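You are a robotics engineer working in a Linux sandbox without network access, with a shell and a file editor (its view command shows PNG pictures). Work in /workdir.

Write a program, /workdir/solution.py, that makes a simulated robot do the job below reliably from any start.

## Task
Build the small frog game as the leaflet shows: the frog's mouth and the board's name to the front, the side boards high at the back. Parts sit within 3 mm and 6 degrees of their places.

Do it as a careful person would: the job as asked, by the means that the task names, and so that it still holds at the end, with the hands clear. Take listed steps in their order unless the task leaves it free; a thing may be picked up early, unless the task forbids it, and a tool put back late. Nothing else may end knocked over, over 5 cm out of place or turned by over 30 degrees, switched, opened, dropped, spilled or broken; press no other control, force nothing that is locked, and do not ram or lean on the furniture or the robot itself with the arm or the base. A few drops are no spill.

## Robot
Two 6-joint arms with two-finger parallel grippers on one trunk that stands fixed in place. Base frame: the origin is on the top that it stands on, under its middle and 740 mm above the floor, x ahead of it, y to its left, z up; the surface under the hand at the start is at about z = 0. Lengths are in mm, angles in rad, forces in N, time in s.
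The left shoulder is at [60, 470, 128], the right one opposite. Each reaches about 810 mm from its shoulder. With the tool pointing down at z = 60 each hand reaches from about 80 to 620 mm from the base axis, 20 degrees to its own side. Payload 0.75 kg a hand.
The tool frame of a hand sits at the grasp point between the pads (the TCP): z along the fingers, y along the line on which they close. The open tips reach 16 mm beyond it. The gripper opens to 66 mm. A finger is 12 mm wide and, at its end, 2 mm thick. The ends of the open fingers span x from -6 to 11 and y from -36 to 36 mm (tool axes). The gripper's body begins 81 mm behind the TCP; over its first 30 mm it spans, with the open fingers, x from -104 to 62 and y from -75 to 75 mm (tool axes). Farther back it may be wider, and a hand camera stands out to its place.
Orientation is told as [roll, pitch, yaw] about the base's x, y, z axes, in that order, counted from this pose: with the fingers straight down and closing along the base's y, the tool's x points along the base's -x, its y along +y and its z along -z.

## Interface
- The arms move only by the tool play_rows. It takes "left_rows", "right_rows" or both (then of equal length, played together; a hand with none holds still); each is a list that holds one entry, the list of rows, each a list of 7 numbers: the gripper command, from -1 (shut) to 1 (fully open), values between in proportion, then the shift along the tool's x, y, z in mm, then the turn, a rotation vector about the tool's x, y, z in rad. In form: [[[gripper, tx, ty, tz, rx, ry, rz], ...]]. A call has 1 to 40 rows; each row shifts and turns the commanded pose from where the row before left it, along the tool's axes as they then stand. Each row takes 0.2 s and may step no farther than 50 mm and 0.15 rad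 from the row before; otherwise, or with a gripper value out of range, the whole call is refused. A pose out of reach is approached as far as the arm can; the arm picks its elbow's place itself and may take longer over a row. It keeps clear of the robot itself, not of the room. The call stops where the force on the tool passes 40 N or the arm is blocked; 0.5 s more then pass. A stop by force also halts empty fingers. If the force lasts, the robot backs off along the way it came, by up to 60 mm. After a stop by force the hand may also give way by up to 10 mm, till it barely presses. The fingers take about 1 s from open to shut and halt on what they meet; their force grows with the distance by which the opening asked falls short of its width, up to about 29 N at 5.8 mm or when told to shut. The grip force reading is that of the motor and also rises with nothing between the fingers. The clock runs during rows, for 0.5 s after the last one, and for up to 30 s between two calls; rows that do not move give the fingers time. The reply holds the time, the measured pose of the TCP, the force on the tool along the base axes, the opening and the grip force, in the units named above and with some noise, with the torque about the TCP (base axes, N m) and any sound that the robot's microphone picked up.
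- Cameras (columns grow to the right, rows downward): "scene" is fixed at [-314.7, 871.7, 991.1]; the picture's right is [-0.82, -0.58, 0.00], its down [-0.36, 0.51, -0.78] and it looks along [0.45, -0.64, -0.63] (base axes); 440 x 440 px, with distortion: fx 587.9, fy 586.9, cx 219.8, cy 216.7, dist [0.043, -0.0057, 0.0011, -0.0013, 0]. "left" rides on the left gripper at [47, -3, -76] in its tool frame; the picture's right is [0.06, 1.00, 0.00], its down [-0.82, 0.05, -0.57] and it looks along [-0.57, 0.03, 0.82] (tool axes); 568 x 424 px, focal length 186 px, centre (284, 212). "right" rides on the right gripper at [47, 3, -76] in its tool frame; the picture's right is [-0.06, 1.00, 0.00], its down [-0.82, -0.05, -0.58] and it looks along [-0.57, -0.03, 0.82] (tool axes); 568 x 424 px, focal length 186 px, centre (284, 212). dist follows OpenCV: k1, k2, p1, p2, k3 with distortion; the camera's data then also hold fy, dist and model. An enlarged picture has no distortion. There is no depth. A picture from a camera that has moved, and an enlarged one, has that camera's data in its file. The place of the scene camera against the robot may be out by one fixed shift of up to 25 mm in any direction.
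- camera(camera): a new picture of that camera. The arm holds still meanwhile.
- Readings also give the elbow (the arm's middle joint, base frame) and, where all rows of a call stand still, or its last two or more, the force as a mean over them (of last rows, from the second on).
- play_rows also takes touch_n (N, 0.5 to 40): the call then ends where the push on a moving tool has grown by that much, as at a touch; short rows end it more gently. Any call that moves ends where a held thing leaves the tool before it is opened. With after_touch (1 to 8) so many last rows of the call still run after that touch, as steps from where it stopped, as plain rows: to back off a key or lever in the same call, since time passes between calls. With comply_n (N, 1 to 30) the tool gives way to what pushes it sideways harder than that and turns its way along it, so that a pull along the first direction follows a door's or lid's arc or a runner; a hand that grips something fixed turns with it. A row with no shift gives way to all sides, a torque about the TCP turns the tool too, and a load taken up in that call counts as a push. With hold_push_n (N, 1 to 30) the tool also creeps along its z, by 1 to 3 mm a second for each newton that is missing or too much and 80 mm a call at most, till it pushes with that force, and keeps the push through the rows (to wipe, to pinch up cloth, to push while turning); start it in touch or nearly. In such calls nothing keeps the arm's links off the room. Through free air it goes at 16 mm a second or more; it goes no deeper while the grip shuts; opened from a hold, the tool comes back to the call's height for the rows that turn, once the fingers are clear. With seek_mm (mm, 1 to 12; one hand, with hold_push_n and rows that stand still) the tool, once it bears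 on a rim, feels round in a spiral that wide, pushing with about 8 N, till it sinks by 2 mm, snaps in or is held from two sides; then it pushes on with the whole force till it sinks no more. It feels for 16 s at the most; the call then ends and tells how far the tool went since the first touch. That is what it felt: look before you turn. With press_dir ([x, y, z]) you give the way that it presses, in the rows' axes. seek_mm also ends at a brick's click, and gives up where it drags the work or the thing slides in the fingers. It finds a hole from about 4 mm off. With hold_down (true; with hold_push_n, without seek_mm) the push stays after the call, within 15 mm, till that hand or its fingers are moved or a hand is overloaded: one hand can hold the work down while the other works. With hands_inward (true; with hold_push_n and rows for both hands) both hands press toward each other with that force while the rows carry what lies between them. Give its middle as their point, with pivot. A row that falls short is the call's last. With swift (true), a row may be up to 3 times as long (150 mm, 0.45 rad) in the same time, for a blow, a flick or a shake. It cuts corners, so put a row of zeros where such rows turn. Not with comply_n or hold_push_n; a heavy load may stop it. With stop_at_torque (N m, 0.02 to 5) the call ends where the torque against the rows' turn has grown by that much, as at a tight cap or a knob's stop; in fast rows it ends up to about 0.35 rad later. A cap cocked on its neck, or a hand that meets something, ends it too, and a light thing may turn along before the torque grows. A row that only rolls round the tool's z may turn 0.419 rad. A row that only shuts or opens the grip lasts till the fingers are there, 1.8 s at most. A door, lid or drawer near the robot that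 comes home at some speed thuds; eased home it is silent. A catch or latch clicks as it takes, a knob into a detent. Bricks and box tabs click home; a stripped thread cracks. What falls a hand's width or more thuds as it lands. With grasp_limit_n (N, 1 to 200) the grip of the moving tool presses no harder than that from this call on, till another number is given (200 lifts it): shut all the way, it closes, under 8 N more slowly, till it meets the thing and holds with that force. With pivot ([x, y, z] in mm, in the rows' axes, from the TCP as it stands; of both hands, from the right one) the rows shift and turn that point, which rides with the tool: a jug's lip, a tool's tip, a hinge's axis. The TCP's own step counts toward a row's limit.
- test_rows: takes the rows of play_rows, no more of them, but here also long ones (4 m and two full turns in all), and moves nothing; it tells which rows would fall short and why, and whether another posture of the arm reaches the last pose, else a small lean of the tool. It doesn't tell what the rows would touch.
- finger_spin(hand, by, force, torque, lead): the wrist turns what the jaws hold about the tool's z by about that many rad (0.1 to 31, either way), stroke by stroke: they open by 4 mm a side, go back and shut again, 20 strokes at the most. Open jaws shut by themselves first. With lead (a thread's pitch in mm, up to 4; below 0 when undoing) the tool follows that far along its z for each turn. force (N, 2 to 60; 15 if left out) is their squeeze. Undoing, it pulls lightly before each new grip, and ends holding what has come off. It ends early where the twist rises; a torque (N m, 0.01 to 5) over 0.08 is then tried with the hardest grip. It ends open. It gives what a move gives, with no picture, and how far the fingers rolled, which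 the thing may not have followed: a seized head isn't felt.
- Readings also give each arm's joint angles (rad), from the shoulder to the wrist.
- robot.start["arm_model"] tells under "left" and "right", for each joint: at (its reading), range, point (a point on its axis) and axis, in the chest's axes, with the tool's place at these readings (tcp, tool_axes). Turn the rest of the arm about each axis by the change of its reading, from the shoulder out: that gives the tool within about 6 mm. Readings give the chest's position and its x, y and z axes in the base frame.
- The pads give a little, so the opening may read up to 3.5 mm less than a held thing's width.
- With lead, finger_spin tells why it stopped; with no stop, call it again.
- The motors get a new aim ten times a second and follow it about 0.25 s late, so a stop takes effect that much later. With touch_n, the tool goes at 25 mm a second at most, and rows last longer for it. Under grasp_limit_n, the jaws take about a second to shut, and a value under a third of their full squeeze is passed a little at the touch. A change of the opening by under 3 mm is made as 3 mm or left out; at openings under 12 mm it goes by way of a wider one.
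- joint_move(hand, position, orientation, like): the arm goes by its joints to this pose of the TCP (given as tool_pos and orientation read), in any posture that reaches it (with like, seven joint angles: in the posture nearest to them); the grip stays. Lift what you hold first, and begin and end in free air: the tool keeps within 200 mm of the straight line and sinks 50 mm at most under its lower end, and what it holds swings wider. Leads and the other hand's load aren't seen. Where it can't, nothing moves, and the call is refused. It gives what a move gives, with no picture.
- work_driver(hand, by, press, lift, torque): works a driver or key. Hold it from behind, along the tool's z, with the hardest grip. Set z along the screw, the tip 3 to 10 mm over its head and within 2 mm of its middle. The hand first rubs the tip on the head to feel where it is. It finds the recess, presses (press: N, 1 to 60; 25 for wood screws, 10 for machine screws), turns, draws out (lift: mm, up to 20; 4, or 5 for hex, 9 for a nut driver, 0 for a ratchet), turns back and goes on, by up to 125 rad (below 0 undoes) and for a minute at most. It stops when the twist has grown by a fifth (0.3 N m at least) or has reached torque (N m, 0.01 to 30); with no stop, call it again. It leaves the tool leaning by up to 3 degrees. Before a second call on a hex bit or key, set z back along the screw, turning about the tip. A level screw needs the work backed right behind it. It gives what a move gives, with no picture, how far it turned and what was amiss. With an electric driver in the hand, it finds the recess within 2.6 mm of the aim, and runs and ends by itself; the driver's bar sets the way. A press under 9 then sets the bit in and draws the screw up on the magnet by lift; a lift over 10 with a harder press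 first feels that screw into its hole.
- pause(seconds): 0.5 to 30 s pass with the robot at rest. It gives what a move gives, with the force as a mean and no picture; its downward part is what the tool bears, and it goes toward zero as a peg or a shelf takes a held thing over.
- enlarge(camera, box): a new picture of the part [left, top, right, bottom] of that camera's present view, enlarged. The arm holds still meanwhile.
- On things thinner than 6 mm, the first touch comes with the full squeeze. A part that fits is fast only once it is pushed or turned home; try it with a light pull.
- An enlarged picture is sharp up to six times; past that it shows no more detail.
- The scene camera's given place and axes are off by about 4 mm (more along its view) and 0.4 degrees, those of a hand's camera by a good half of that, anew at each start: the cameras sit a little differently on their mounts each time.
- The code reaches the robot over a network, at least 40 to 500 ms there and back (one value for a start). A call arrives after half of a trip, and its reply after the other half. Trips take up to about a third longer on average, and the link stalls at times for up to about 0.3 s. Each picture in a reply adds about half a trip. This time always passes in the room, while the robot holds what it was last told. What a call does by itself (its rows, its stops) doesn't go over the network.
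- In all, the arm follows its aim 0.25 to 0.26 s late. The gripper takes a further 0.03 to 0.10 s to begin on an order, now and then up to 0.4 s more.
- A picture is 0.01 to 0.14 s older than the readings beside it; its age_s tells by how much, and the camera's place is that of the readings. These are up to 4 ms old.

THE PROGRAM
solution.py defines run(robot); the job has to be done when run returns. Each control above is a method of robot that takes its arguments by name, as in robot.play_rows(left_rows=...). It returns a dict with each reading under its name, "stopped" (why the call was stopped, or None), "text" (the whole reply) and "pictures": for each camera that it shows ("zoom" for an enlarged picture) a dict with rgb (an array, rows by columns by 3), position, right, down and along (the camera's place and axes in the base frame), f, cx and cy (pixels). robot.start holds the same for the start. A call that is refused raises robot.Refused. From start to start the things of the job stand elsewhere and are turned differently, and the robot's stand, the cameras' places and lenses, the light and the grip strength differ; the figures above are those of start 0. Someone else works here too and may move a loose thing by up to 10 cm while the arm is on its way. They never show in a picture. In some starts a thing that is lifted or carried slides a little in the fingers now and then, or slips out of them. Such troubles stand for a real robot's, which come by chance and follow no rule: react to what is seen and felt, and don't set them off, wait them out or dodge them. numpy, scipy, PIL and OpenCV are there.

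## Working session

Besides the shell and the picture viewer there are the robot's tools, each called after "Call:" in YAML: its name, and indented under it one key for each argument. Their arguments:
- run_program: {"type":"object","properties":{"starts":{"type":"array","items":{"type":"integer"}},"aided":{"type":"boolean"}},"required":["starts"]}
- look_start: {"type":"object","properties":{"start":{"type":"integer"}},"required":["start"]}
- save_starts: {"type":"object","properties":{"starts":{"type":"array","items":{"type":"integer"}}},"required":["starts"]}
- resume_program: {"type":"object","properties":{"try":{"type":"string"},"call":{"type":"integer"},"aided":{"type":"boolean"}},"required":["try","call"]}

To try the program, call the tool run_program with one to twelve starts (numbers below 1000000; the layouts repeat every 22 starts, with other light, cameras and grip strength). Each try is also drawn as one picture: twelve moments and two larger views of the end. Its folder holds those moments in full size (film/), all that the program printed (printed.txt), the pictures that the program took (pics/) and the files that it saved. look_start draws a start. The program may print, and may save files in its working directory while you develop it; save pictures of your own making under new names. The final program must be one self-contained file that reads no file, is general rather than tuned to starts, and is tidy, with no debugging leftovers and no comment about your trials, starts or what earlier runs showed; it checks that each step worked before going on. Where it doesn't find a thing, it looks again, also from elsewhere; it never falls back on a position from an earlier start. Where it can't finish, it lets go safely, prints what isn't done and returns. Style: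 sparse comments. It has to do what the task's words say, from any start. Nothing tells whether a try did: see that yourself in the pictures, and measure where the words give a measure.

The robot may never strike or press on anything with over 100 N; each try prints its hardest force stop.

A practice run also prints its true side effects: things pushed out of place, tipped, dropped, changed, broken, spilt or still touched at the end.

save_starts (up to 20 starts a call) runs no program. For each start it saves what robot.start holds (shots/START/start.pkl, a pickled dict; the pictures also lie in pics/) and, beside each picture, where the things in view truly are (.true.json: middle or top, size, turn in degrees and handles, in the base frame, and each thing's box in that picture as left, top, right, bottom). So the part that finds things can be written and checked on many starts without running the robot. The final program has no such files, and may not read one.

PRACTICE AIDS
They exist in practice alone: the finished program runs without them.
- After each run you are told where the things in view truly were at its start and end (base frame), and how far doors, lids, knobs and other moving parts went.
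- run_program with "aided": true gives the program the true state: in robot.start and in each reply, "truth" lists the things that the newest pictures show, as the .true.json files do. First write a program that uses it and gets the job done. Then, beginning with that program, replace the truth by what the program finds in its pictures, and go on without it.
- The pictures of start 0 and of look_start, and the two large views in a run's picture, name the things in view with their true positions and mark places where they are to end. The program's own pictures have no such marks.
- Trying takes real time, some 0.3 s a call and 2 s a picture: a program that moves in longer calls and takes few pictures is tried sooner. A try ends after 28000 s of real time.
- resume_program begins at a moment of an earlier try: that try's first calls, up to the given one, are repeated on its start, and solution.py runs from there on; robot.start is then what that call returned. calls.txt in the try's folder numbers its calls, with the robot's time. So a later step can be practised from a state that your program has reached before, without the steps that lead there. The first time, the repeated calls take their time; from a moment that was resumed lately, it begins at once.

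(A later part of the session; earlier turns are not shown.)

```bash
cd /workdir && cat src/d_vision.py src/e_arm.py
```

```text
# ------------------------------------------------------------------ vision

PAD = 28
TONES = np.float32([[1 / 3, 2, 0.75], [1 / 3, -2, 0.75], [1 / 3, 0, -1.5]])


class View:
    """A picture with its focal length, its centre and its camera's pose T."""

    def __init__(self, rgb, f, centre, T):
        self.rgb, self.f, self.centre, self.T = rgb, f, centre, T
        self.size = np.array(rgb.shape[1::-1])
        self.soft = cv2.GaussianBlur(rgb.astype(np.float32), (0, 0), 0.7) + 14
        self.tones = np.log(self.soft) @ TONES
        self.maps = {}

    @staticmethod
    def of(picture):
        axes = np.array([picture["right"], picture["down"], picture["along"]]).T
        return View(np.asarray(picture["rgb"]), picture["f"], np.array([picture["cx"], picture["cy"]]) - 0.5,
                    pose(turn(turn_vector(axes)), picture["position"]))

    def coarse(self, point, grain):
        """The picture shrunk till a pixel is about that many mm wide at the point."""
        n = int(np.clip(grain * self.f / np.linalg.norm(point - self.T[:3, 3]), 1, 4))
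        w, h = self.size // n
        rgb = cv2.resize(self.rgb[:h * n, :w * n], (w, h), interpolation=cv2.INTER_AREA)
        return self if n == 1 else View(rgb, self.f / n, (self.centre + 0.5) / n - 0.5, self.T)

    def project(self, points):
        P = apply(inverse(self.T), points)
        z = np.maximum(P[..., 2:], 1e-3)
        return P[..., :2] / z * self.f + self.centre

    def rays(self, pixels):
        xy = (np.asarray(pixels, float) - self.centre) / self.f
        return np.concatenate([xy, np.ones_like(xy[..., :1])], axis=-1) @ self.T[:3, :3].T

    def onto(self, pixels, z):
        d = self.rays(pixels)
        return self.T[:3, 3] + d * (z - self.T[2, 3]) / np.minimum(d[..., 2:], -1e-3)

    def inside(self, pixels, border=2):
        return ((pixels > border) & (pixels < self.size - 1 - border)).all(axis=-1)

    def sees(self, points, others, border=2):
        ok = self.inside(self.project(points), border)
        for shape, T, margin in others:
            back, index = inverse(T), np.flatnonzero(ok)
            if len(index):
                ok[index] = ~shape.hides(apply(back, points[index]), apply(back, self.T[:3, 3]), margin)
        return ok

    def edge_maps(self, cell):
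        """Edge strength in eight directions, on a grid of that many pixels."""
        if cell not in self.maps:
            small = cv2.resize(self.tones, None, fx=1 / cell, fy=1 / cell, interpolation=cv2.INTER_AREA)
            gx, gy = (cv2.Sobel(small, cv2.CV_32F, *d) / 4 for d in ((1, 0), (0, 1)))
            across = [np.linalg.norm(gx * np.cos(a) + gy * np.sin(a), axis=2) for a in np.arange(8) * np.pi / 8]
            clear = [np.maximum(across[k] - across[k - 4], 0) for k in range(8)]
            self.maps[cell] = [np.pad(cv2.GaussianBlur(c / (c + 0.15), (0, 0), 0.8), PAD) for c in clear]
        return self.maps[cell]

    def silhouette(self, shape, T):
        mask = np.zeros(self.size[::-1], np.uint8)
        for solid in shape.solids:
            uv = np.clip(self.project(apply(T, solid)), -4000, 4000)
            cv2.fillConvexPoly(mask, cv2.convexHull(np.round(uv * 8).astype(np.int32)), 1, shift=3)
        return mask


def sample(image, pixels):
    uv = np.ascontiguousarray(pixels, np.float32)
    return cv2.remap(image, uv[..., 0], uv[..., 1], cv2.INTER_LINEAR, borderMode=cv2.BORDER_REPLICATE)


def visible_edges(view, shape, T, others=()):
    """Indices of the edge samples in plain sight. others: (shape, pose, margin) of what may hide them."""
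    eye = apply(inverse(T), view.T[:3, 3])
    sight = unit(eye - shape.P)
    f1, f2 = np.sum(sight * shape.n1, axis=1), np.sum(sight * shape.n2, axis=1)
    ok = (-f1 * f2 > shape.depth / shape.bore * (1 - f2 ** 2)) | (shape.sharp & (np.minimum(f1, f2) > 0.1))
    ok &= view.inside(view.project(apply(T, shape.P))) & (np.abs(np.sum(sight * shape.tangent, axis=1)) < 0.97)
    index = np.flatnonzero(ok)
    P = shape.P + sight * (shape.depth / np.maximum(np.abs(f2), 0.05))[:, None]
    for other, where, margin in [(shape, T, -0.15), *others]:
        if len(index):
            local = inverse(where) @ T
            index = index[~other.hides(apply(local, P[index]), apply(local, eye), margin)]
    return index


def edge_frames(view, shape, T, index):
    P = shape.P[index]
    uv = view.project(apply(T, P))
    along = unit(view.project(apply(T, P + 0.1 * shape.tangent[index])) - uv)
    return uv, along, along[:, ::-1] * [1, -1]


def edge_profiles(view, uv, along, normal, reach):
    """The colour change across each edge and its scatter along it, at offsets of -reach to reach pixels."""
    line = uv[:, None] + normal[:, None] * np.arange(-reach - 1, reach + 2)[None, :, None]
    rgb = np.array([sample(view.soft, line + along[:, None] * s) for s in (-2.4, -1.2, 0, 1.2, 2.4)])
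    change = ((rgb[:, :, 2:] - rgb[:, :, :-2]) / rgb.mean(axis=(0, 2), keepdims=True)) @ TONES
    return np.linalg.norm(change.mean(axis=0), axis=2), np.sqrt(change.var(axis=0).sum(axis=2))


def find_edges(view, uv, along, normal, reach):
    strength, scatter = edge_profiles(view, uv, along, normal, reach + 1)
    mid, low, high = strength[:, 1:-1], strength[:, :-2], strength[:, 2:]
    grain = np.median(scatter, axis=1, keepdims=True)
    clear = np.maximum(mid - 0.02 - grain - 0.5 * scatter[:, 1:-1], 0)
    offsets = np.arange(-reach, reach + 1)
    merit = np.where((mid >= low) & (mid > high), clear / (clear + 0.2), 0) * np.exp(-0.7 * (offsets / reach) ** 2)
    rows, best = np.arange(len(uv)), merit.argmax(axis=1)
    a, b, c = low[rows, best], mid[rows, best], high[rows, best]
    offset = offsets[best] + np.clip(0.5 * (a - c) / np.minimum(a - 2 * b + c, -1e-6), -0.5, 0.5)
    return offset, np.where(merit[rows, best] > 0, np.minimum(clear[rows, best] / 0.1, 1), 0)


class Fit:
    """A pose, the share of the visible edge samples that were found there, their count and the covariance."""

    def __init__(self, T, share=0.0, count=0, cov=None):
        self.T, self.share, self.count, self.cov = T, share, count, cov
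        self.merit = share * count ** 0.3


def refine(views, shape, T, doubt, others, reaches, prior):
    """Moves the shape till its edges lie on those of the pictures; doubt is the prior's covariance."""
    weight = np.linalg.inv(doubt)
    for reach in reaches:
        found = []
        for view, hiding in zip(views, others):
            index = visible_edges(view, shape, T, hiding)
            if len(index):
                uv, along, normal = edge_frames(view, shape, T, index)
                offset, trust = find_edges(view, uv, along, normal, reach)
                found.append((view, shape.P[index], normal, uv + normal * offset[:, None], trust))
        if not found:
            return Fit(T)
        for scale in reach * np.array([0.6, 0.4, 0.3, 0.25]):
            H, g, good, count = weight.copy(), weight @ difference(T, prior), 0, 0
            for view, P, normal, goal, trust in found:
                C = inverse(view.T) @ T
                Q = apply(C, P)
                xy = Q[:, :2] / Q[:, 2:]
                error = np.sum((goal - view.centre - xy * view.f) * normal, axis=1)
                pull = np.column_stack([normal, -np.sum(normal * xy, axis=1)]) * view.f / Q[:, 2:] @ C[:3, :3]
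                J = np.hstack([pull, np.cross(P, pull)])
                w = trust / (1 + (error / scale) ** 2 / 2) ** 2 / (2 * scale) ** 2
                H += J.T @ (J * w[:, None])
                g += J.T @ (w * error)
                good += np.sum(np.minimum(2 * trust, 1) * (np.abs(error) < 1.2))
                count += len(P)
            T = T @ step(np.linalg.solve(H, g))
    return Fit(T, good / count, count, np.linalg.inv(H))


def best_shifts(view, shape, T, others, reach, keep=3):
    """The shifts in the picture, of up to reach pixels, that lay most of the shape's edges on edges."""
    index = visible_edges(view, shape, T, others)
    if len(index) < 10:
        return []
    index = index[::1 + len(index) // 200]
    uv, _, normal = edge_frames(view, shape, T, index)
    cell = max(1, round(reach / 16))
    maps = view.edge_maps(cell)
    n = int(np.ceil(reach / cell))
    turns = np.round(np.arctan2(normal[:, 1], normal[:, 0]) / np.pi * 8).astype(int) % 8
    score = np.zeros((2 * n + 1, 2 * n + 1), np.float32)
    for (u, v), k in zip(np.round((uv + 0.5) / cell - 0.5).astype(int) + PAD, turns):
        score += maps[k][v - n:v + n + 1, u - n:u + n + 1]
    peaks = np.argwhere(score >= cv2.dilate(score, np.ones((5, 5))))
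    peaks = sorted(peaks, key=lambda p: -score[tuple(p)])[:keep]
    return [(score[tuple(p)] / (len(uv) + 15), uv.mean(axis=0), (p[::-1] - n) * cell) for p in peaks]


def search(views, shape, guesses, doubt, others, reach, keep=4, grain=0.7):
    """Tries each guess at shifts of up to reach mm in the first view, and refines the best, coarsely at first."""
    middle = apply(guesses[0], shape.middle)
    rough = [view.coarse(middle, grain) for view in views]
    eye, trials = rough[0].T[:3, 3], []
    pixels = max(3, reach * rough[0].f / np.linalg.norm(middle - eye))
    for T in guesses:
        for score, uv, shift in best_shifts(rough[0], shape, T, others[0], pixels):
            R = turn(np.cross(unit(rough[0].rays(uv)), unit(rough[0].rays(uv + shift))))
            trials.append((score, pose(R, eye - R @ eye) @ T, T))
    trials.sort(key=lambda t: -t[0])
    fits = [(refine(rough, shape, T, doubt, others, (6, 4, 3, 2), prior), prior) for _, T, prior in trials[:keep]]
    fits.sort(key=lambda f: -f[0].merit)
    fits = [refine(views, shape, fit.T, doubt, others, (3, 2, 2), prior) for fit, prior in fits[:1 + keep // 3]]
    return max(fits, key=lambda f: f.merit, default=Fit(guesses[0]))

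# -------------------------------------------------------------------- arms

UPPER_ARM, ELBOW_BEND, FOREARM, HAND = 305.85, 0.1959, 300.0, 199.8
JOINT_LOW = np.array([-2.95, -1.7, 0.42, -2.9, 0.15, -2.95])
JOINT_HIGH = np.array([2.95, 1.17, 3.0, 2.9, 2.13, 2.95])
FULL_OPEN = 66.0


class Trouble(Exception):
    pass


class Stopped(Trouble):
    pass


def links(shoulder, q):
    R = turn(EZ * q[0])
    upper = pose(R @ turn(EY * (q[1] + ELBOW_BEND)), shoulder)
    return upper, pose(R @ turn(EY * (q[1] + q[2])), apply(upper, EZ * UPPER_ARM))


def forward(shoulder, q):
    fore = links(shoulder, q)[1]
    R = fore[:3, :3] @ turn(EZ * q[3]) @ turn(EY * q[4]) @ turn(EZ * q[5])
    return pose(R, apply(fore, EZ * FOREARM) + R[:, 2] * HAND)


def joints(shoulder, T):
    """The joint angles for a pose of the tool; past its reach the arm is stretched."""
    w = T[:3, 3] - T[:3, 2] * HAND - shoulder
    c = min(max((w @ w - UPPER_ARM ** 2 - FOREARM ** 2) / (2 * UPPER_ARM * FOREARM), -1), 1)
    bend = np.arccos(c)
    lift = np.arctan2(np.hypot(w[0], w[1]), w[2]) - np.arctan2(FOREARM * np.sin(bend), UPPER_ARM + FOREARM * c)
    swing = np.arctan2(w[1], w[0])
    M = (turn(EZ * swing) @ turn(EY * (lift + bend))).T @ T[:3, :3]
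    return np.array([swing, lift - ELBOW_BEND, bend + ELBOW_BEND, np.arctan2(M[1, 2], M[0, 2]),
                     np.arctan2(np.hypot(M[0, 2], M[1, 2]), M[2, 2]), np.arctan2(M[2, 1], -M[2, 0])])


def eased(n):
    t = np.arange(1, n + 1) / n
    return t if n < 4 else 0.5 * t + 0.25 * (1 - np.cos(np.pi * t))


def line(A, B, pace):
    d = difference(A, B)
    n = int(max(np.linalg.norm(d[:3]) / pace, np.linalg.norm(d[3:]) / 0.06)) + 1
    return [A @ step(d * t) for t in eased(n)]


class Friction:
    """Tracks, for each joint, how far the command must lead: a sag plus a play in the direction of travel."""

    def __init__(self):
        self.state = np.array([[0, 0, 10, 0, -15, 0], [5, 11, 5, 2, 2, 4]]).T * 1e-3
        self.cov = np.array([spread(10e-3, 0.2 * play) for play in self.state[:, 1]])
        self.noise = np.array([1.2, 1.5, 2.5, 2.5, 3.5, 2]) * 1e-3

    def lead(self, way):
        return self.state[:, 0] + self.state[:, 1] * way

    def unsettle(self, amount):
        self.cov[:, 0, 0] += amount ** 2

    def learn(self, lead, way):
        if np.abs(lead - self.lead(way)).max() > 0.06:
            return
        for j in np.flatnonzero(way):
            h = np.array([1, way[j]])
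            gain = self.cov[j] @ h / (h @ self.cov[j] @ h + self.noise[j] ** 2)
            self.state[j] += gain * (lead[j] - h @ self.state[j])
            self.cov[j] -= np.outer(gain, h @ self.cov[j])
        self.state[:, 1] = np.maximum(self.state[:, 1], 0)


class Arm:
    """An arm and its camera. Its poses are true ones: the readings, corrected by what calibration has found."""

    # Joint offsets, the camera's seat, the shoulder's seat, the bending of shoulder and elbow, and a local rest.
    UNKNOWN = np.array([0.02] * 3 + [0.04] * 3 + [1.8] * 3 + [0.004] * 3 + [2] * 3 + [0.004] * 4
                       + [0.45] * 3 + [0.002] * 3)

    def __init__(self, robot, side):
        self.robot, self.side = robot, side
        start = robot.start
        self.shoulder = np.add(start["chest position"], start["arm_model"][side]["point"][1])
        self.error = np.zeros(len(self.UNKNOWN))
        self.friction = Friction()
        self.opening = FULL_OPEN
        self.take(start)
        self.first_view = View.of(start["pictures"][side])
        self.mount = inverse(self.read) @ self.first_view.T
        self.command = pose(DOWN, self.read[:3, 3])
        self.home = pose(DOWN, (*(self.shoulder[:2] + (230, 0)), 270))

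    def take(self, reply):
        R = Rotation.from_euler("xyz", reply[self.side + "_orientation"]).as_matrix() @ DOWN
        self.read = pose(R, reply[self.side + "_tool_pos"])
        self.width = reply[self.side + "_grip_width"]

    @property
    def q(self):
        return joints(self.shoulder, self.read)

    @property
    def T(self):
        return self.true_pose(self.q, self.error)

    def true_pose(self, q, error):
        upper, fore = np.sin(q[1] + ELBOW_BEND), np.sin(q[1] + q[2])
        bending = [0, error[17] * (upper + 0.7 * fore), error[18] * fore, 0, 0, 0]
        seat = pose(turn([error[15], error[16], 0]), self.shoulder + error[12:15])
        return seat @ forward(np.zeros(3), q + error[:6] + bending) @ step(error[19:])

    def lens(self, error=None):
        return self.mount @ step((self.error if error is None else error)[6:12])

    def solve(self, T):
        goal = joints(self.shoulder, T)
        q = goal - self.error[:6]
        for _ in range(2):
            q = q + (goal - joints(self.shoulder, self.true_pose(q, self.error)) + np.pi) % (2 * np.pi) - np.pi
        return q

    def slack(self, T):
        """The least room to a joint's end, in rad; negative when out of reach."""
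        q = joints(self.shoulder, T)
        return min((q - JOINT_LOW).min(), (JOINT_HIGH - q).min())

    def bodies(self, T=None, width=None):
        T = self.T if T is None else T
        upper, fore = links(self.shoulder, joints(self.shoulder, T))
        return [(hand(2 * round((self.width if width is None else width) / 2)), T), (LINK, fore), (LINK, upper)]

    def play(self, commands):
        rows, last = [], self.command
        grip = float(np.clip(2 * self.opening / FULL_OPEN - 1, -1, 1))
        for T in commands:
            d = difference(last, T)
            n = int(max(np.linalg.norm(d[:3]) / 48, np.linalg.norm(d[3:]) / 0.145)) + 1
            for k in range(n):
                rows.append([grip, *map(float, turn(d[3:] * k / n).T @ d[:3] / n), *map(float, d[3:] / n)])
            last = T
        for i in range(0, len(rows), 40):
            reply = self.robot.play_rows(**{self.side + "_rows": [rows[i:i + 40]]})
            self.take(reply)
            if reply["stopped"]:
                self.command = self.read
                self.friction.unsettle(0.01)
                raise Stopped(reply["stopped"])
        self.command = last

    def follow(self, poses, free=True):
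        """Takes the tool through these poses, one a row; free tells that it touches nothing."""
        last = start = self.q
        way, commands = np.zeros(6), []
        for T in poses:
            q = self.solve(T)
            moved = np.abs(q - last) > 0.001
            way, last = np.where(moved, np.sign(q - last), way), np.where(moved, q, last)
            commands.append(forward(self.shoulder, q + self.friction.lead(way)))
        self.play(commands)
        if free:
            self.friction.unsettle(0.0012 + 0.008 * min(np.abs(last - start).max(), 1))
            self.friction.learn(joints(self.shoulder, self.command) - self.q, way)

    def line(self, T, pace=12.0, free=True):
        self.follow(line(self.T, T, pace), free)

    def settle(self, T, tolerance, points=((0, 0, 0),), tries=5):
        """Corrects till these points of the tool's frame are that near their places; tells how near they came."""
        for left in range(tries, -1, -1):
            off = apply(T, points) - apply(self.T, points)
            miss = max(np.hypot(off[:, 0], off[:, 1]).max(), np.abs(off[:, 2]).max() / 2.5,
                       np.abs(difference(self.T, T)[3:]).max() * 50)
            if miss < tolerance or not left:
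                return miss
            self.follow(line(self.T, T, 6) + [T])

    def relax(self):
        self.play([forward(self.shoulder, self.q + self.friction.lead(0))] * 2)

    def grip(self, opening):
        self.opening = opening
        self.play([self.command])

    def look(self, box=None):
        if box is None:
            view = View.of(self.robot.camera(camera=self.side)["pictures"][self.side])
        else:
            view = View.of(self.robot.enlarge(camera=self.side, box=[float(v) for v in box])["pictures"]["zoom"])
        self.read = view.T @ inverse(self.mount)
        view.T = self.T @ self.lens()
        return view

    def look_at(self, points, border):
        """A picture enlarged on these points, with a border of that many mm."""
        whole = self.first_view
        P = apply(inverse(self.T @ self.lens()), points)
        depth = np.maximum(P[:, 2:], 20)
        uv = np.clip(P[:, :2] / depth * whole.f + whole.centre, 0, whole.size)
        part = np.clip(((np.ptp(uv, axis=0) + 2 * border * whole.f / depth.mean()) / whole.size).max(), 1 / 4, 1)
        corner = np.clip((uv.min(0) + uv.max(0) - whole.size * part) / 2, 0, whole.size * (1 - part))
        return self.look() if part > 0.9 else self.look([*corner, *(corner + whole.size * part)])


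class Calibration:
    """A Kalman filter over the box's place and both arms' unknowns, fed with sightings of the box."""

    def __init__(self, arms):
        self.columns = {arm: 3 + i * len(Arm.UNKNOWN) + np.arange(len(Arm.UNKNOWN)) for i, arm in enumerate(arms)}
        self.place = np.zeros(3)
        self.cov = spread(1, 1, 1, *np.tile(Arm.UNKNOWN, len(arms)))

    @property
    def T(self):
        return flat(self.place[0], self.place[1], BOX_TOP, self.place[2])

    def forget(self, columns, sigma):
        self.cov[columns], self.cov[:, columns] = 0, 0
        self.cov[np.ix_(columns, columns)] = spread(*sigma)

    def put_box(self, T):
        self.place = np.array([T[0, 3], T[1, 3], yaw_of(T)])
        self.forget([0, 1, 2], (20, 20, 0.1))

    def nudge_box(self):
        self.cov[:3, :3] += spread(0.4, 0.4, 0.002)

    def leave(self, arm):
        arm.error[-6:] = 0
        self.forget(self.columns[arm][-6:], Arm.UNKNOWN[-6:])

    def linearise(self, arm, seen):
        """The sighting's departure from what is expected, and how that hangs on the unknowns."""
        q = arm.q

        def departure(x):
            camera = arm.true_pose(q, x[3:]) @ arm.lens(x[3:])
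            return difference(inverse(camera) @ flat(x[0], x[1], BOX_TOP, x[2]), seen)

        x = np.concatenate([self.place, arm.error])
        off, J = departure(x), np.zeros((6, len(self.cov)))
        for column, dx in zip([0, 1, 2, *self.columns[arm]], np.eye(len(x)) * 1e-5):
            J[:, column] = (off - departure(x + dx)) / 1e-5
        return off, J

    def doubt(self, arm):
        """The covariance of the box's pose as this arm's camera would see it."""
        _, J = self.linearise(arm, inverse(arm.T @ arm.lens()) @ self.T)
        return J @ self.cov @ J.T

    def update(self, arm, seen, cov):
        """seen: the box in the camera's frame. Tells whether it agrees with the earlier sightings."""
        off, J = self.linearise(arm, seen)
        S = J @ self.cov @ J.T + 2 * cov + spread(0.15, 0.15, 0.15, 0.0007, 0.0007, 0.0007)
        if off @ np.linalg.solve(S, off) > 60:
            return False
        gain = self.cov @ J.T @ np.linalg.inv(S)
        change = gain @ off
        self.cov -= gain @ S @ gain.T
        self.place += change[:3]
        for each, columns in self.columns.items():
            each.error += change[columns]
        return True
```

```bash
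cd /workdir && cat src/f_plan.py
```

```text
# ---------------------------------------------------------------- planning

APPROACH, HOVER = 70.0, 30.0
AIM = turn(-7 * DEG * EY) @ EZ
WAY_COST = np.array([1.0, 1.0, 1.0, 0.5, 0.5, 0.35])
LOOKS = np.array([turn(EZ * a) @ turn(EY * tilt * DEG) @ turn(EZ * (roll - a)) @ DOWN
                  for tilt, n in ((0, 1), (14, 6), (28, 12), (42, 18), (56, 24), (68, 24))
                  for a in np.arange(n) * 2 * np.pi / n for roll in np.arange(16) * np.pi / 8])


class Thing:
    """Something in the room; it may ride on a carrier, which is an arm or the box."""

    def __init__(self, kind, T=None, carrier=None):
        self.kind, self.seat, self.width = kind, None, 0
        self.put(T, carrier)

    def put(self, T, carrier=None):
        self.carrier = carrier
        self.local = T if carrier is None else inverse(carrier.T) @ T

    @property
    def T(self):
        return self.local if self.carrier is None else self.carrier.T @ self.local

    @property
    def hold(self):
        return Route(0, self.carrier, Grasp(inverse(self.local), self.width, self.width + 12))


class Route:
    """An arm's grasp and the pose that it takes the part to: a seat, a stop on the way, or the taker's hand."""

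    def __init__(self, cost, arm, grasp, goal=None, seat=None, taker=None):
        self.cost, self.arm, self.grasp, self.goal, self.seat, self.taker = cost, arm, grasp, goal, seat, taker


def cheapest(routes):
    return min(routes, key=lambda r: r.cost, default=None)


class Planner:
    """Knows where things are, and finds grasps, stops on the way, viewpoints and free paths."""

    def __init__(self, robot):
        self.arms = [Arm(robot, "left"), Arm(robot, "right")]
        self.box = Calibration(self.arms)
        self.fixed = [(POLE, np.eye(4))] + [(FOOT, flat(*arm.shoulder[:2])) for arm in self.arms]
        self.things, self.unseen = [], []

    def partner(self, arm):
        return self.arms[arm is self.arms[0]]

    def nearest(self, point):
        return min(self.arms, key=lambda arm: np.linalg.norm(point - arm.shoulder))

    def load(self, arm):
        return next((t for t in self.things if t.carrier is arm), None)

    def known(self, *skip):
        return [t for t in self.things if t.local is not None and t not in skip]

    def room(self, *skip, extra=()):
        return Room(self.fixed + [(t.kind.bulk, t.T) for t in self.known(*skip)] + self.unseen + list(extra))

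    @staticmethod
    def clearance(arm, room, T, width, cargo=None):
        """cargo: a shape and its pose in the tool's frame."""
        (gripper, _), (_, fore), (_, upper) = arm.bodies(T, width)
        least = room.clearance(LINK, fore, room.clearance(gripper, T))
        least = min(least, LINK.distance(apply(inverse(upper) @ T, gripper.skin)).min() - 10)
        if cargo:
            shape, C = cargo[0], T @ cargo[1]
            own = LINK.distance(apply(inverse(upper) @ C, shape.skin)).min()
            least = min(own, room.clearance(shape, C, least))
        return least

    def strain(self, arm, room, T, opening, rise, strict=True):
        """How awkward it is to come to the tool pose T, and to rise from it; infinite if it can't be done."""
        poses = [T, shifted(T, rise * EZ), backed(T, APPROACH), backed(T, APPROACH / 2)]
        slack = min(arm.slack(P) for P in poses[:3])
        if T[2, 2] > -0.6 or slack < (0.17 if strict else 0.03):
            return np.inf
        least = 30
        for P in poses:
            least = min(least, self.clearance(arm, room, P, opening))
            if least < (3 if strict else 0.5):
                return np.inf
        grazing = max((T @ arm.mount)[2, 2] + 0.7, 0)
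        return 8 * max(0.5 - slack, 0) + 0.15 * max(12 - least, 0) + 6 * (1 + T[2, 2]) + 8 * grazing

    def holds(self, kind, T, room, rise, release=False):
        """The arms and grasps that can hold a part of this kind at T."""
        routes = [Route(g.cost + self.strain(arm, room, T @ g.T, g.width + 12 if release else g.opening, rise), arm, g, T)
                  for arm in self.arms for g in kind.grasps]
        return sorted((r for r in routes if r.cost < np.inf), key=lambda r: r.cost)

    def onward(self, part, seats, holds, strict=True):
        """The best way on from one of these holds: to a seat, else to where another grasp can take over."""
        kind, room = part.kind, self.room(part)
        goals = [(self.box.T @ seat @ flat(0, 0, 0, 2 * np.pi * k / kind.turns), seat)
                 for seat in seats for k in range(kind.turns)]
        rise = kind.depth + HOVER
        routes = [Route(h.cost + self.strain(h.arm, room, goal @ h.grasp.T, h.grasp.width + 12, rise, strict),
                        h.arm, h.grasp, goal, seat) for h in holds for goal, seat in goals]
        best = cheapest(r for r in routes if r.cost < np.inf)
        if best:
            return best
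        takers = sorted((r for goal, _ in goals for r in self.holds(kind, goal, room, rise, True)), key=lambda r: r.cost)
        return (self.handover if kind in BOARDS else self.stopover)(part, room, holds, takers, strict)

    def next_move(self, kind, seats):
        """A loose part and its route to one of these seats, the seat farthest from the parts first."""
        parts = [t for t in self.known() if t.kind is kind and t.seat is None]
        held = {t: [t.hold] for t in parts if t.carrier in self.arms}
        holds = held or {t: self.holds(kind, t.T, self.room(t), 30) for t in parts}
        shoulder = self.nearest(np.mean([t.T[:3, 3] for t in parts], axis=0)).shoulder
        for seat in sorted(seats, key=lambda seat: -np.linalg.norm((self.box.T @ seat)[:3, 3] - shoulder)):
            moves = [(self.onward(t, [seat], holds[t], strict=not held), t) for t in holds]
            if any(route for route, _ in moves):
                return min((move for move in moves if move[0]), key=lambda move: move[0].cost)
        raise Trouble(f"no way to bring the {kind.name} to its seat")

    def stops(self, part, room):
        """Free poses on the box's top and on the table where the part can stand, those between the arms first."""
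        base = part.kind.bulk.corners[part.kind.bulk.corners[:, 2] < 0.1]
        box = self.box.T
        spots = [apply(box, (x, y, 0)) for x in np.arange(-138, 139, 23) for y in np.arange(-112, 113, 22.4)]
        spots += [np.array([x, y, 0.0]) for x in range(90, 500, 50) for y in range(-400, 401, 50)]
        for spot in sorted(spots, key=lambda p: np.hypot(0.3 * (p[0] - 170), p[1])):
            for yaw in np.arange(12 // part.kind.turns) * np.pi / 6:
                T = flat(*spot, yaw)
                feet = apply(inverse(box) @ T, base)[:, :2]
                if spot[2] and ((np.abs(feet) > (152, 127)).any()
                                or np.linalg.norm(feet[:, None] - HOLES, axis=2).min() < 21):
                    continue
                if room.clearance(part.kind.bulk, shifted(T, 9 * EZ)) > 8:
                    yield [T @ flat(0, 0, 0, 2 * np.pi * k / part.kind.turns) for k in range(part.kind.turns)]

    def stopover(self, part, room, holds, takers, strict):
        routes = []
        for poses in itertools.islice(self.stops(part, room), 400 if holds and takers else 0):
            bring = cheapest(Route(h.cost + self.strain(h.arm, room, T @ h.grasp.T, h.grasp.width + 12, HOVER, strict),
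                                   h.arm, h.grasp, T) for h in holds[:8] for T in poses)
            if bring.cost < np.inf:
                bring.cost += 10 + min(t.cost + self.strain(t.arm, room, T @ t.grasp.T, t.grasp.opening, 30)
                                       for t in takers[:8] for T in poses)
            if bring.cost < np.inf:
                routes.append(bring)
                if len(routes) > 12:
                    break
        return cheapest(routes)

    def handover(self, part, room, holds, takers, strict):
        places = [flat(x, y, z, s * yaw * DEG) for z in (200, 240) for x in (200, 260, 320) for y in (-60, 0, 60)
                  for yaw in (90, 60, 120) for s in (1, -1)]
        places = [T for T in places if room.clearance(part.kind.bulk, T) > 25]
        pairs = [(h, t) for h in holds for t in takers if h.arm is not t.arm]
        routes = []
        for h, t in sorted(pairs, key=lambda p: p[0].cost + p[1].cost):
            apart = min(Room([(hand(30), backed(h.grasp.T, a))]).clearance(hand(30), backed(t.grasp.T, b), table=False)
                        for a, b in ((0, 0), (0, APPROACH), (APPROACH, 0)))
            if apart < (25 if strict else 18):
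                continue
            for T in places:
                A, B = T @ h.grasp.T, T @ t.grasp.T
                cost = self.strain(h.arm, room, A, 30, 0, strict) + self.strain(t.arm, room, B, 30, 0, strict)
                if cost < np.inf and self.clearance(t.arm, Room(h.arm.bodies(A, 30)), B, 30) > 18:
                    routes.append(Route(10 + h.cost + t.cost + cost, h.arm, h.grasp, T, taker=t))
            if len(routes) > 20:
                break
        return cheapest(routes)

    def viewpoint(self, arm, target, distance, wish, subject=None):
        """A free tool pose whose camera has the target in plain sight ahead; wish gives each orientation's cost."""
        partner = self.partner(arm)
        room = self.room(extra=partner.bodies())
        blockers = [(t.kind.bulk, t.T) for t in self.known(subject)] + partner.bodies()[1:]
        now, choices = arm.q, []
        for R, scale in itertools.product(LOOKS, (1, 1.25)):
            T = pose(R, target - R @ (arm.mount[:3, 3] + AIM * distance * scale))
            slack = arm.slack(T)
            if slack > 0.12:
                effort = np.abs(joints(arm.shoulder, T) - now) @ WAY_COST
                choices.append((wish(R) + 0.1 * effort + scale + max(0.4 - slack, 0), T))
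        for _, T in sorted(choices, key=lambda c: c[0]):
            eye = apply(T, arm.mount[:3, 3])
            if not any(shape.hides(apply(inverse(W), [target]), apply(inverse(W), eye), 0)[0] for shape, W in blockers):
                if self.clearance(arm, room, T, FULL_OPEN) > 28:
                    return T
        return None

    def path(self, arm, goal):
        """Tool poses along straight lines in joint space, round the obstacles by way of raised poses."""
        load, shoulder = self.load(arm), arm.shoulder
        cargo = load and (load.kind.bulk, load.local)
        width = max(arm.width, arm.opening)
        room = self.room(load, extra=self.partner(arm).bodies())
        ends = [arm.T, goal]
        leeway = [self.clearance(arm, room, T, width, cargo) - 1.5 for T in ends]
        nodes = [joints(shoulder, T) for T in ends]
        for T in ends:
            inward = unit((shoulder - T[:3, 3]) * (1, 1, 0))
            for up, pull in itertools.product((0, 40, 90, 150, 220), (0, 70, 160, -90)):
                q = joints(shoulder, shifted(T, up * EZ + pull * inward))
                nodes += [np.clip(q, JOINT_LOW + 0.1, JOINT_HIGH - 0.1)] if up or pull else []
        nodes += [np.array([swing, lift, 1.5, 0, 1.6, roll]) for swing in np.linspace(nodes[0][0], nodes[1][0], 3)
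                  for lift in (-0.45, 0) for roll in np.linspace(nodes[0][5], nodes[1][5], 3)]
        nodes = np.array(nodes)

        def stretch(i, j, pace):
            change = nodes[j] - nodes[i]
            length = np.linalg.norm(np.diff([forward(shoulder, nodes[i] + change * t)[:3, 3]
                                             for t in (0, 0.5, 1)], axis=0), axis=1).sum()
            n = int(max(length / pace, np.abs(change).max() * 290 / pace)) + 1
            return [forward(shoulder, nodes[i] + change * t) for t in eased(n)]

        def free(T, wish):
            margin = min(wish, *(gap + wish / 72 * np.linalg.norm(T[:3, 3] - end[:3, 3]) for gap, end in zip(leeway, ends)))
            return self.clearance(arm, room, T, width, cargo) > margin

        for wish in (28, 18, 11, 6)[not load:]:
            cost = np.abs(nodes[:, None] - nodes) @ WAY_COST + 0.25
            cost[:, [i for i in range(2, len(nodes)) if not free(forward(shoulder, nodes[i]), wish)]] = 0
            passed = set()
            for _ in range(150):
                before = dijkstra(cost, indices=0, return_predecessors=True)[1]
                if before[1] < 0:
                    break
                legs = [(before[1], 1)]
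                while legs[0][0]:
                    legs.insert(0, (before[legs[0][0]], legs[0][0]))
                for leg in legs:
                    if leg not in passed and not all(free(T, wish) for T in stretch(*leg, wish)):
                        cost[leg] = 0
                        break
                    passed.add(leg)
                else:
                    return [T for leg in legs for T in stretch(*leg, 24 if load else 32)]
        raise Trouble(f"no free way for the {arm.side} arm")
```

```bash
cd /workdir && cat src/g_sight.py src/h_survey.py
```

```text
# ---------------------------------------------------------------- sighting

STANDING = spread(30, 30, 1.5, 0.012, 0.012, 0.3)
SEATED = spread(4, 4, 5, 0.08, 0.08, 0.1)
HELD = spread(8, 1.5, 8, 0.025, 0.12, 0.025)
HALF_TURN = flat(0, 0, 0, np.pi)


def pivoted(T, R, point):
    return pose(R, point - R @ point) @ T


def lettered(view, T, others):
    """The name board's pose, turned round if the lettering is on its other face."""
    eye = apply(inverse(T), view.T[:3, 3])
    face = apply(T, block(np.arange(-90, 91, 3), [3.5 * np.sign(eye[1])], np.arange(25, 86, 3)))
    face = face[view.sees(face, others)]
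    if len(face) < 200 or abs(unit(eye)[1]) < 0.2:
        return T
    redness = sample(view.tones, view.project(face)[None])[0] @ (0.25, -0.25, 0)
    return T


class Watcher(Planner):
    """Moves the cameras about and measures the poses of things that are roughly known."""

    def travel(self, arm, goal):
        arm.follow(self.path(arm, goal))
        self.box.leave(arm)
        if np.linalg.norm(difference(arm.T, goal)[:3]) > 25:
            raise Trouble(f"the {arm.side} arm fell short")

    def rest(self, arm):
        if np.linalg.norm(difference(arm.T, arm.home)[:3]) > 30:
            self.travel(arm, arm.home)

    def blockers(self, subject, arm, margin=0):
        """What may hide the subject from this arm's camera, or from any other, with the margin to give it."""
        things = [(t.kind.bulk, t.T, margin + (t.kind not in (BOX, HOLDER))) for t in self.known(subject)]
        for each in self.arms:
            bodies = each.bodies()
            things += [(*bodies[0], 1)] if each is arm else [(shape, T, margin + 3) for shape, T in bodies]
        return things + [(shape, T, margin + 3) for shape, T in self.fixed]

    def sight_box(self, arm):
        view, doubt, T = arm.look(), self.box.doubt(arm), self.box.T
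        sigma = np.sqrt(np.diag(doubt))
        guesses = [T]
        if sigma[3:].max() > 0.012:
            guesses = [pivoted(shifted(T, dz * EZ), turn(view.T[:3, 2] * a), view.T[:3, 3])
                       for a in (0, 0.04, -0.04, 0.08, -0.08) for dz in (0, 8, -8)]
        others = self.blockers(next(t for t in self.things if t.kind is BOX), arm)
        fit = search([view], BOX.shape, guesses, 9 * doubt + spread(2, 2, 2, 0.015, 0.015, 0.015), [others],
                     min(5 + 3 * sigma[:3].max(), 65), keep=4 if len(guesses) == 1 else 8, grain=1.5)
        return fit.share > 0.55 and fit.count > 30 and self.box.update(arm, inverse(view.T) @ fit.T, fit.cov)

    def sight(self, arms, thing, guesses, doubt, reach):
        shape = thing.kind.shape
        views = [arm.look_at(apply(guesses[0], shape.corners), reach + 5) for arm in arms]
        return search(views, shape, guesses, doubt, [self.blockers(thing, arm) for arm in arms], reach,
                      keep=4 if len(guesses) < 9 else 9)

    def sight_standing(self, arm, part):
        fit = self.sight([arm], part, [pivoted(part.T, turn(EZ * a), part.T[:3, 3]) for a in (0, 0.12, -0.12)],
                         STANDING, 12)
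        if fit.share > 0.5:
            part.put(fit.T, part.carrier)
        return fit.share > 0.5

    def sight_held(self, watcher, part):
        """Measures the part in the hand; it may have slid between the fingers, or turned about their line."""
        holder, pitch = part.carrier, np.clip(4 / part.kind.shape.radius, 0.03, 0.1)
        turns = sorted(pitch * np.arange(-int(0.85 / pitch), int(0.85 / pitch) + 1), key=abs)
        guesses = [holder.T @ pose(turn(EY * a)) @ part.local for a in turns]
        into = adjoint(inverse(part.local))
        fit = self.sight(list(dict.fromkeys([watcher, holder])), part, guesses, into @ HELD @ into.T, 18)
        if fit.share > 0.5:
            part.put(fit.T, holder)
        return fit.share > 0.5

    def face(self, arm, board):
        """Takes the arm's camera to where it sees a board's face, from above the box if it can."""
        T = board.T
        inward = T[:3, 1] * np.sign(T[:3, 1] @ (self.box.T - T)[:3, 3])

        def wish(R):
            across = R @ AIM @ inward
            return 6 * abs(abs(across) - 0.8) + 0.5 * (across > 0) + 3 * (1 - abs(R[:, 1] @ T[:3, 0]))

        goal = self.viewpoint(arm, apply(T, (0, 0, 25)), 270, wish, board)
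        if goal is None:
            raise Trouble("no view of the board")
        self.travel(arm, goal)

    def calibrate(self, arm):
        """Sights the box from several sides and with the hand rolled, to learn the arm's errors."""
        side = np.sign(arm.shoulder[1])
        for roll, tilt, distance in ((0.9, 0, 250), (2.2, 0.2, 200), (-0.5, 0.35, 200), (1.2, 0.6, 230)):
            outward = unit((self.box.T[:3, 3] - arm.shoulder) * (1, 1, 0))
            wish = turn(np.cross(outward, EZ) * tilt) @ turn(-EZ * side * roll) @ DOWN
            target = self.box.T[:3, 3] - 30 * outward
            goal = self.viewpoint(arm, target + 2 * EZ, distance,
                                  lambda R: 3 - np.trace(wish.T @ R) + 4 * max((R @ arm.mount[:3, 2])[2] + 0.7, 0))
            if goal is not None:
                self.travel(arm, goal)
                self.sight_box(arm)
        self.rest(arm)

# ------------------------------------------------------------------ survey

SPOTS = np.array([(x, y, 20.0) for x in range(0, 700, 60) for y in range(-540, 541, 60)])
TILE = [142, 0, 426, 212]
LOOSE = spread(60, 60, 12, 0.015, 0.015, 0.2)
LOW_THINGS = Shape([block((-100, 900), (-700, 700), (0, 125))], spacing=200)
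FAR_THINGS = Shape([block((520, 900), (-330, 330), (0, 280))], spacing=200)


class Surveyor(Watcher):
    """Finds things whose places aren't known."""

    def overviews(self):
        """Pictures of the middle of the table, each with what may hide things in it."""
        robot = self.arms[0].robot
        whole = View.of(robot.start["pictures"]["scene"])
        uv = np.clip(whole.project(block((30, 720), (-300, 340), (0, 150))), 0, whole.size)
        side = np.ptp(uv, axis=0).max()
        corner = np.clip((uv.min(0) + uv.max(0) - side) / 2, 0, whole.size - side)
        reply = robot.enlarge(camera="scene", box=[float(v) for v in (*corner, *(corner + side))])
        yield View.of(reply["pictures"]["zoom"]), None
        for x, arm in itertools.product((300, 420, 200), self.arms):
            if not self.load(arm):
                self.rest(self.partner(arm))
                goal = self.viewpoint(arm, np.array([x, 0, 90.0]), 340, lambda R: 3 * (1 + R[2, 2]) + R[0, 0])
                if goal is not None:
                    self.travel(arm, goal)
                    yield arm.look(), arm

    def sweep(self, view, arm, kind, xs, ys, z):
        guesses = [flat(x, y, z, yaw) for x in xs for y in ys for yaw in np.arange(48) * np.pi / 24]
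        return search([view], kind.shape, guesses, LOOSE, [self.blockers(None, arm, 5)], 70, keep=12, grain=3)

    def survey(self):
        self.unseen = [(LOW_THINGS, np.eye(4)), (FAR_THINGS, np.eye(4))]
        for arm in self.arms:
            self.rest(arm)
        for view, arm in self.overviews():
            box = self.sweep(view, arm, BOX, (200, 320, 440), (-120, 0, 120), BOX_TOP)
            leaflet = self.sweep(view, arm, LEAFLET, (540, 660), (-120, 0, 120, 240), 0)
            if box.share > 0.55:
                break
        self.box.put_box(box.T)
        self.things.append(Thing(BOX, self.box.T, self.box))
        for arm in self.arms:
            self.calibrate(arm)
        T = self.box.T @ inverse(box.T) @ leaflet.T
        self.things.append(Thing(LEAFLET, flat(T[0, 3], T[1, 3], 0, yaw_of(T))))
        self.unseen.pop()
        self.scan(self.box.T[:3, 3])
        self.unseen = []

    def scan(self, focus):
        """Looks over the table, outward from the focus, till nothing is missing."""
        todo = SPOTS[np.argsort(np.linalg.norm(SPOTS - focus, axis=1))]
        room = self.room()
        todo = todo[[all(shape.distance(apply(into, [p]))[0] > 25 for shape, into, _ in room.items if shape is not LOW_THINGS) for p in todo]]
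        while len(todo):
            spot, todo = todo[0], todo[1:]
            arm = self.nearest(spot)
            if np.linalg.norm(self.partner(arm).T[:3, 3] - spot) < 450:
                self.rest(self.partner(arm))
            goal = self.viewpoint(arm, spot, 300, lambda R: 6 * (1 + (R @ AIM)[2]))
            if goal is not None:
                self.travel(arm, goal)
                view = arm.look(TILE)
                self.discover(arm, view)
                todo = todo[~view.sees(todo, self.blockers(None, arm, 4), border=40)]
```

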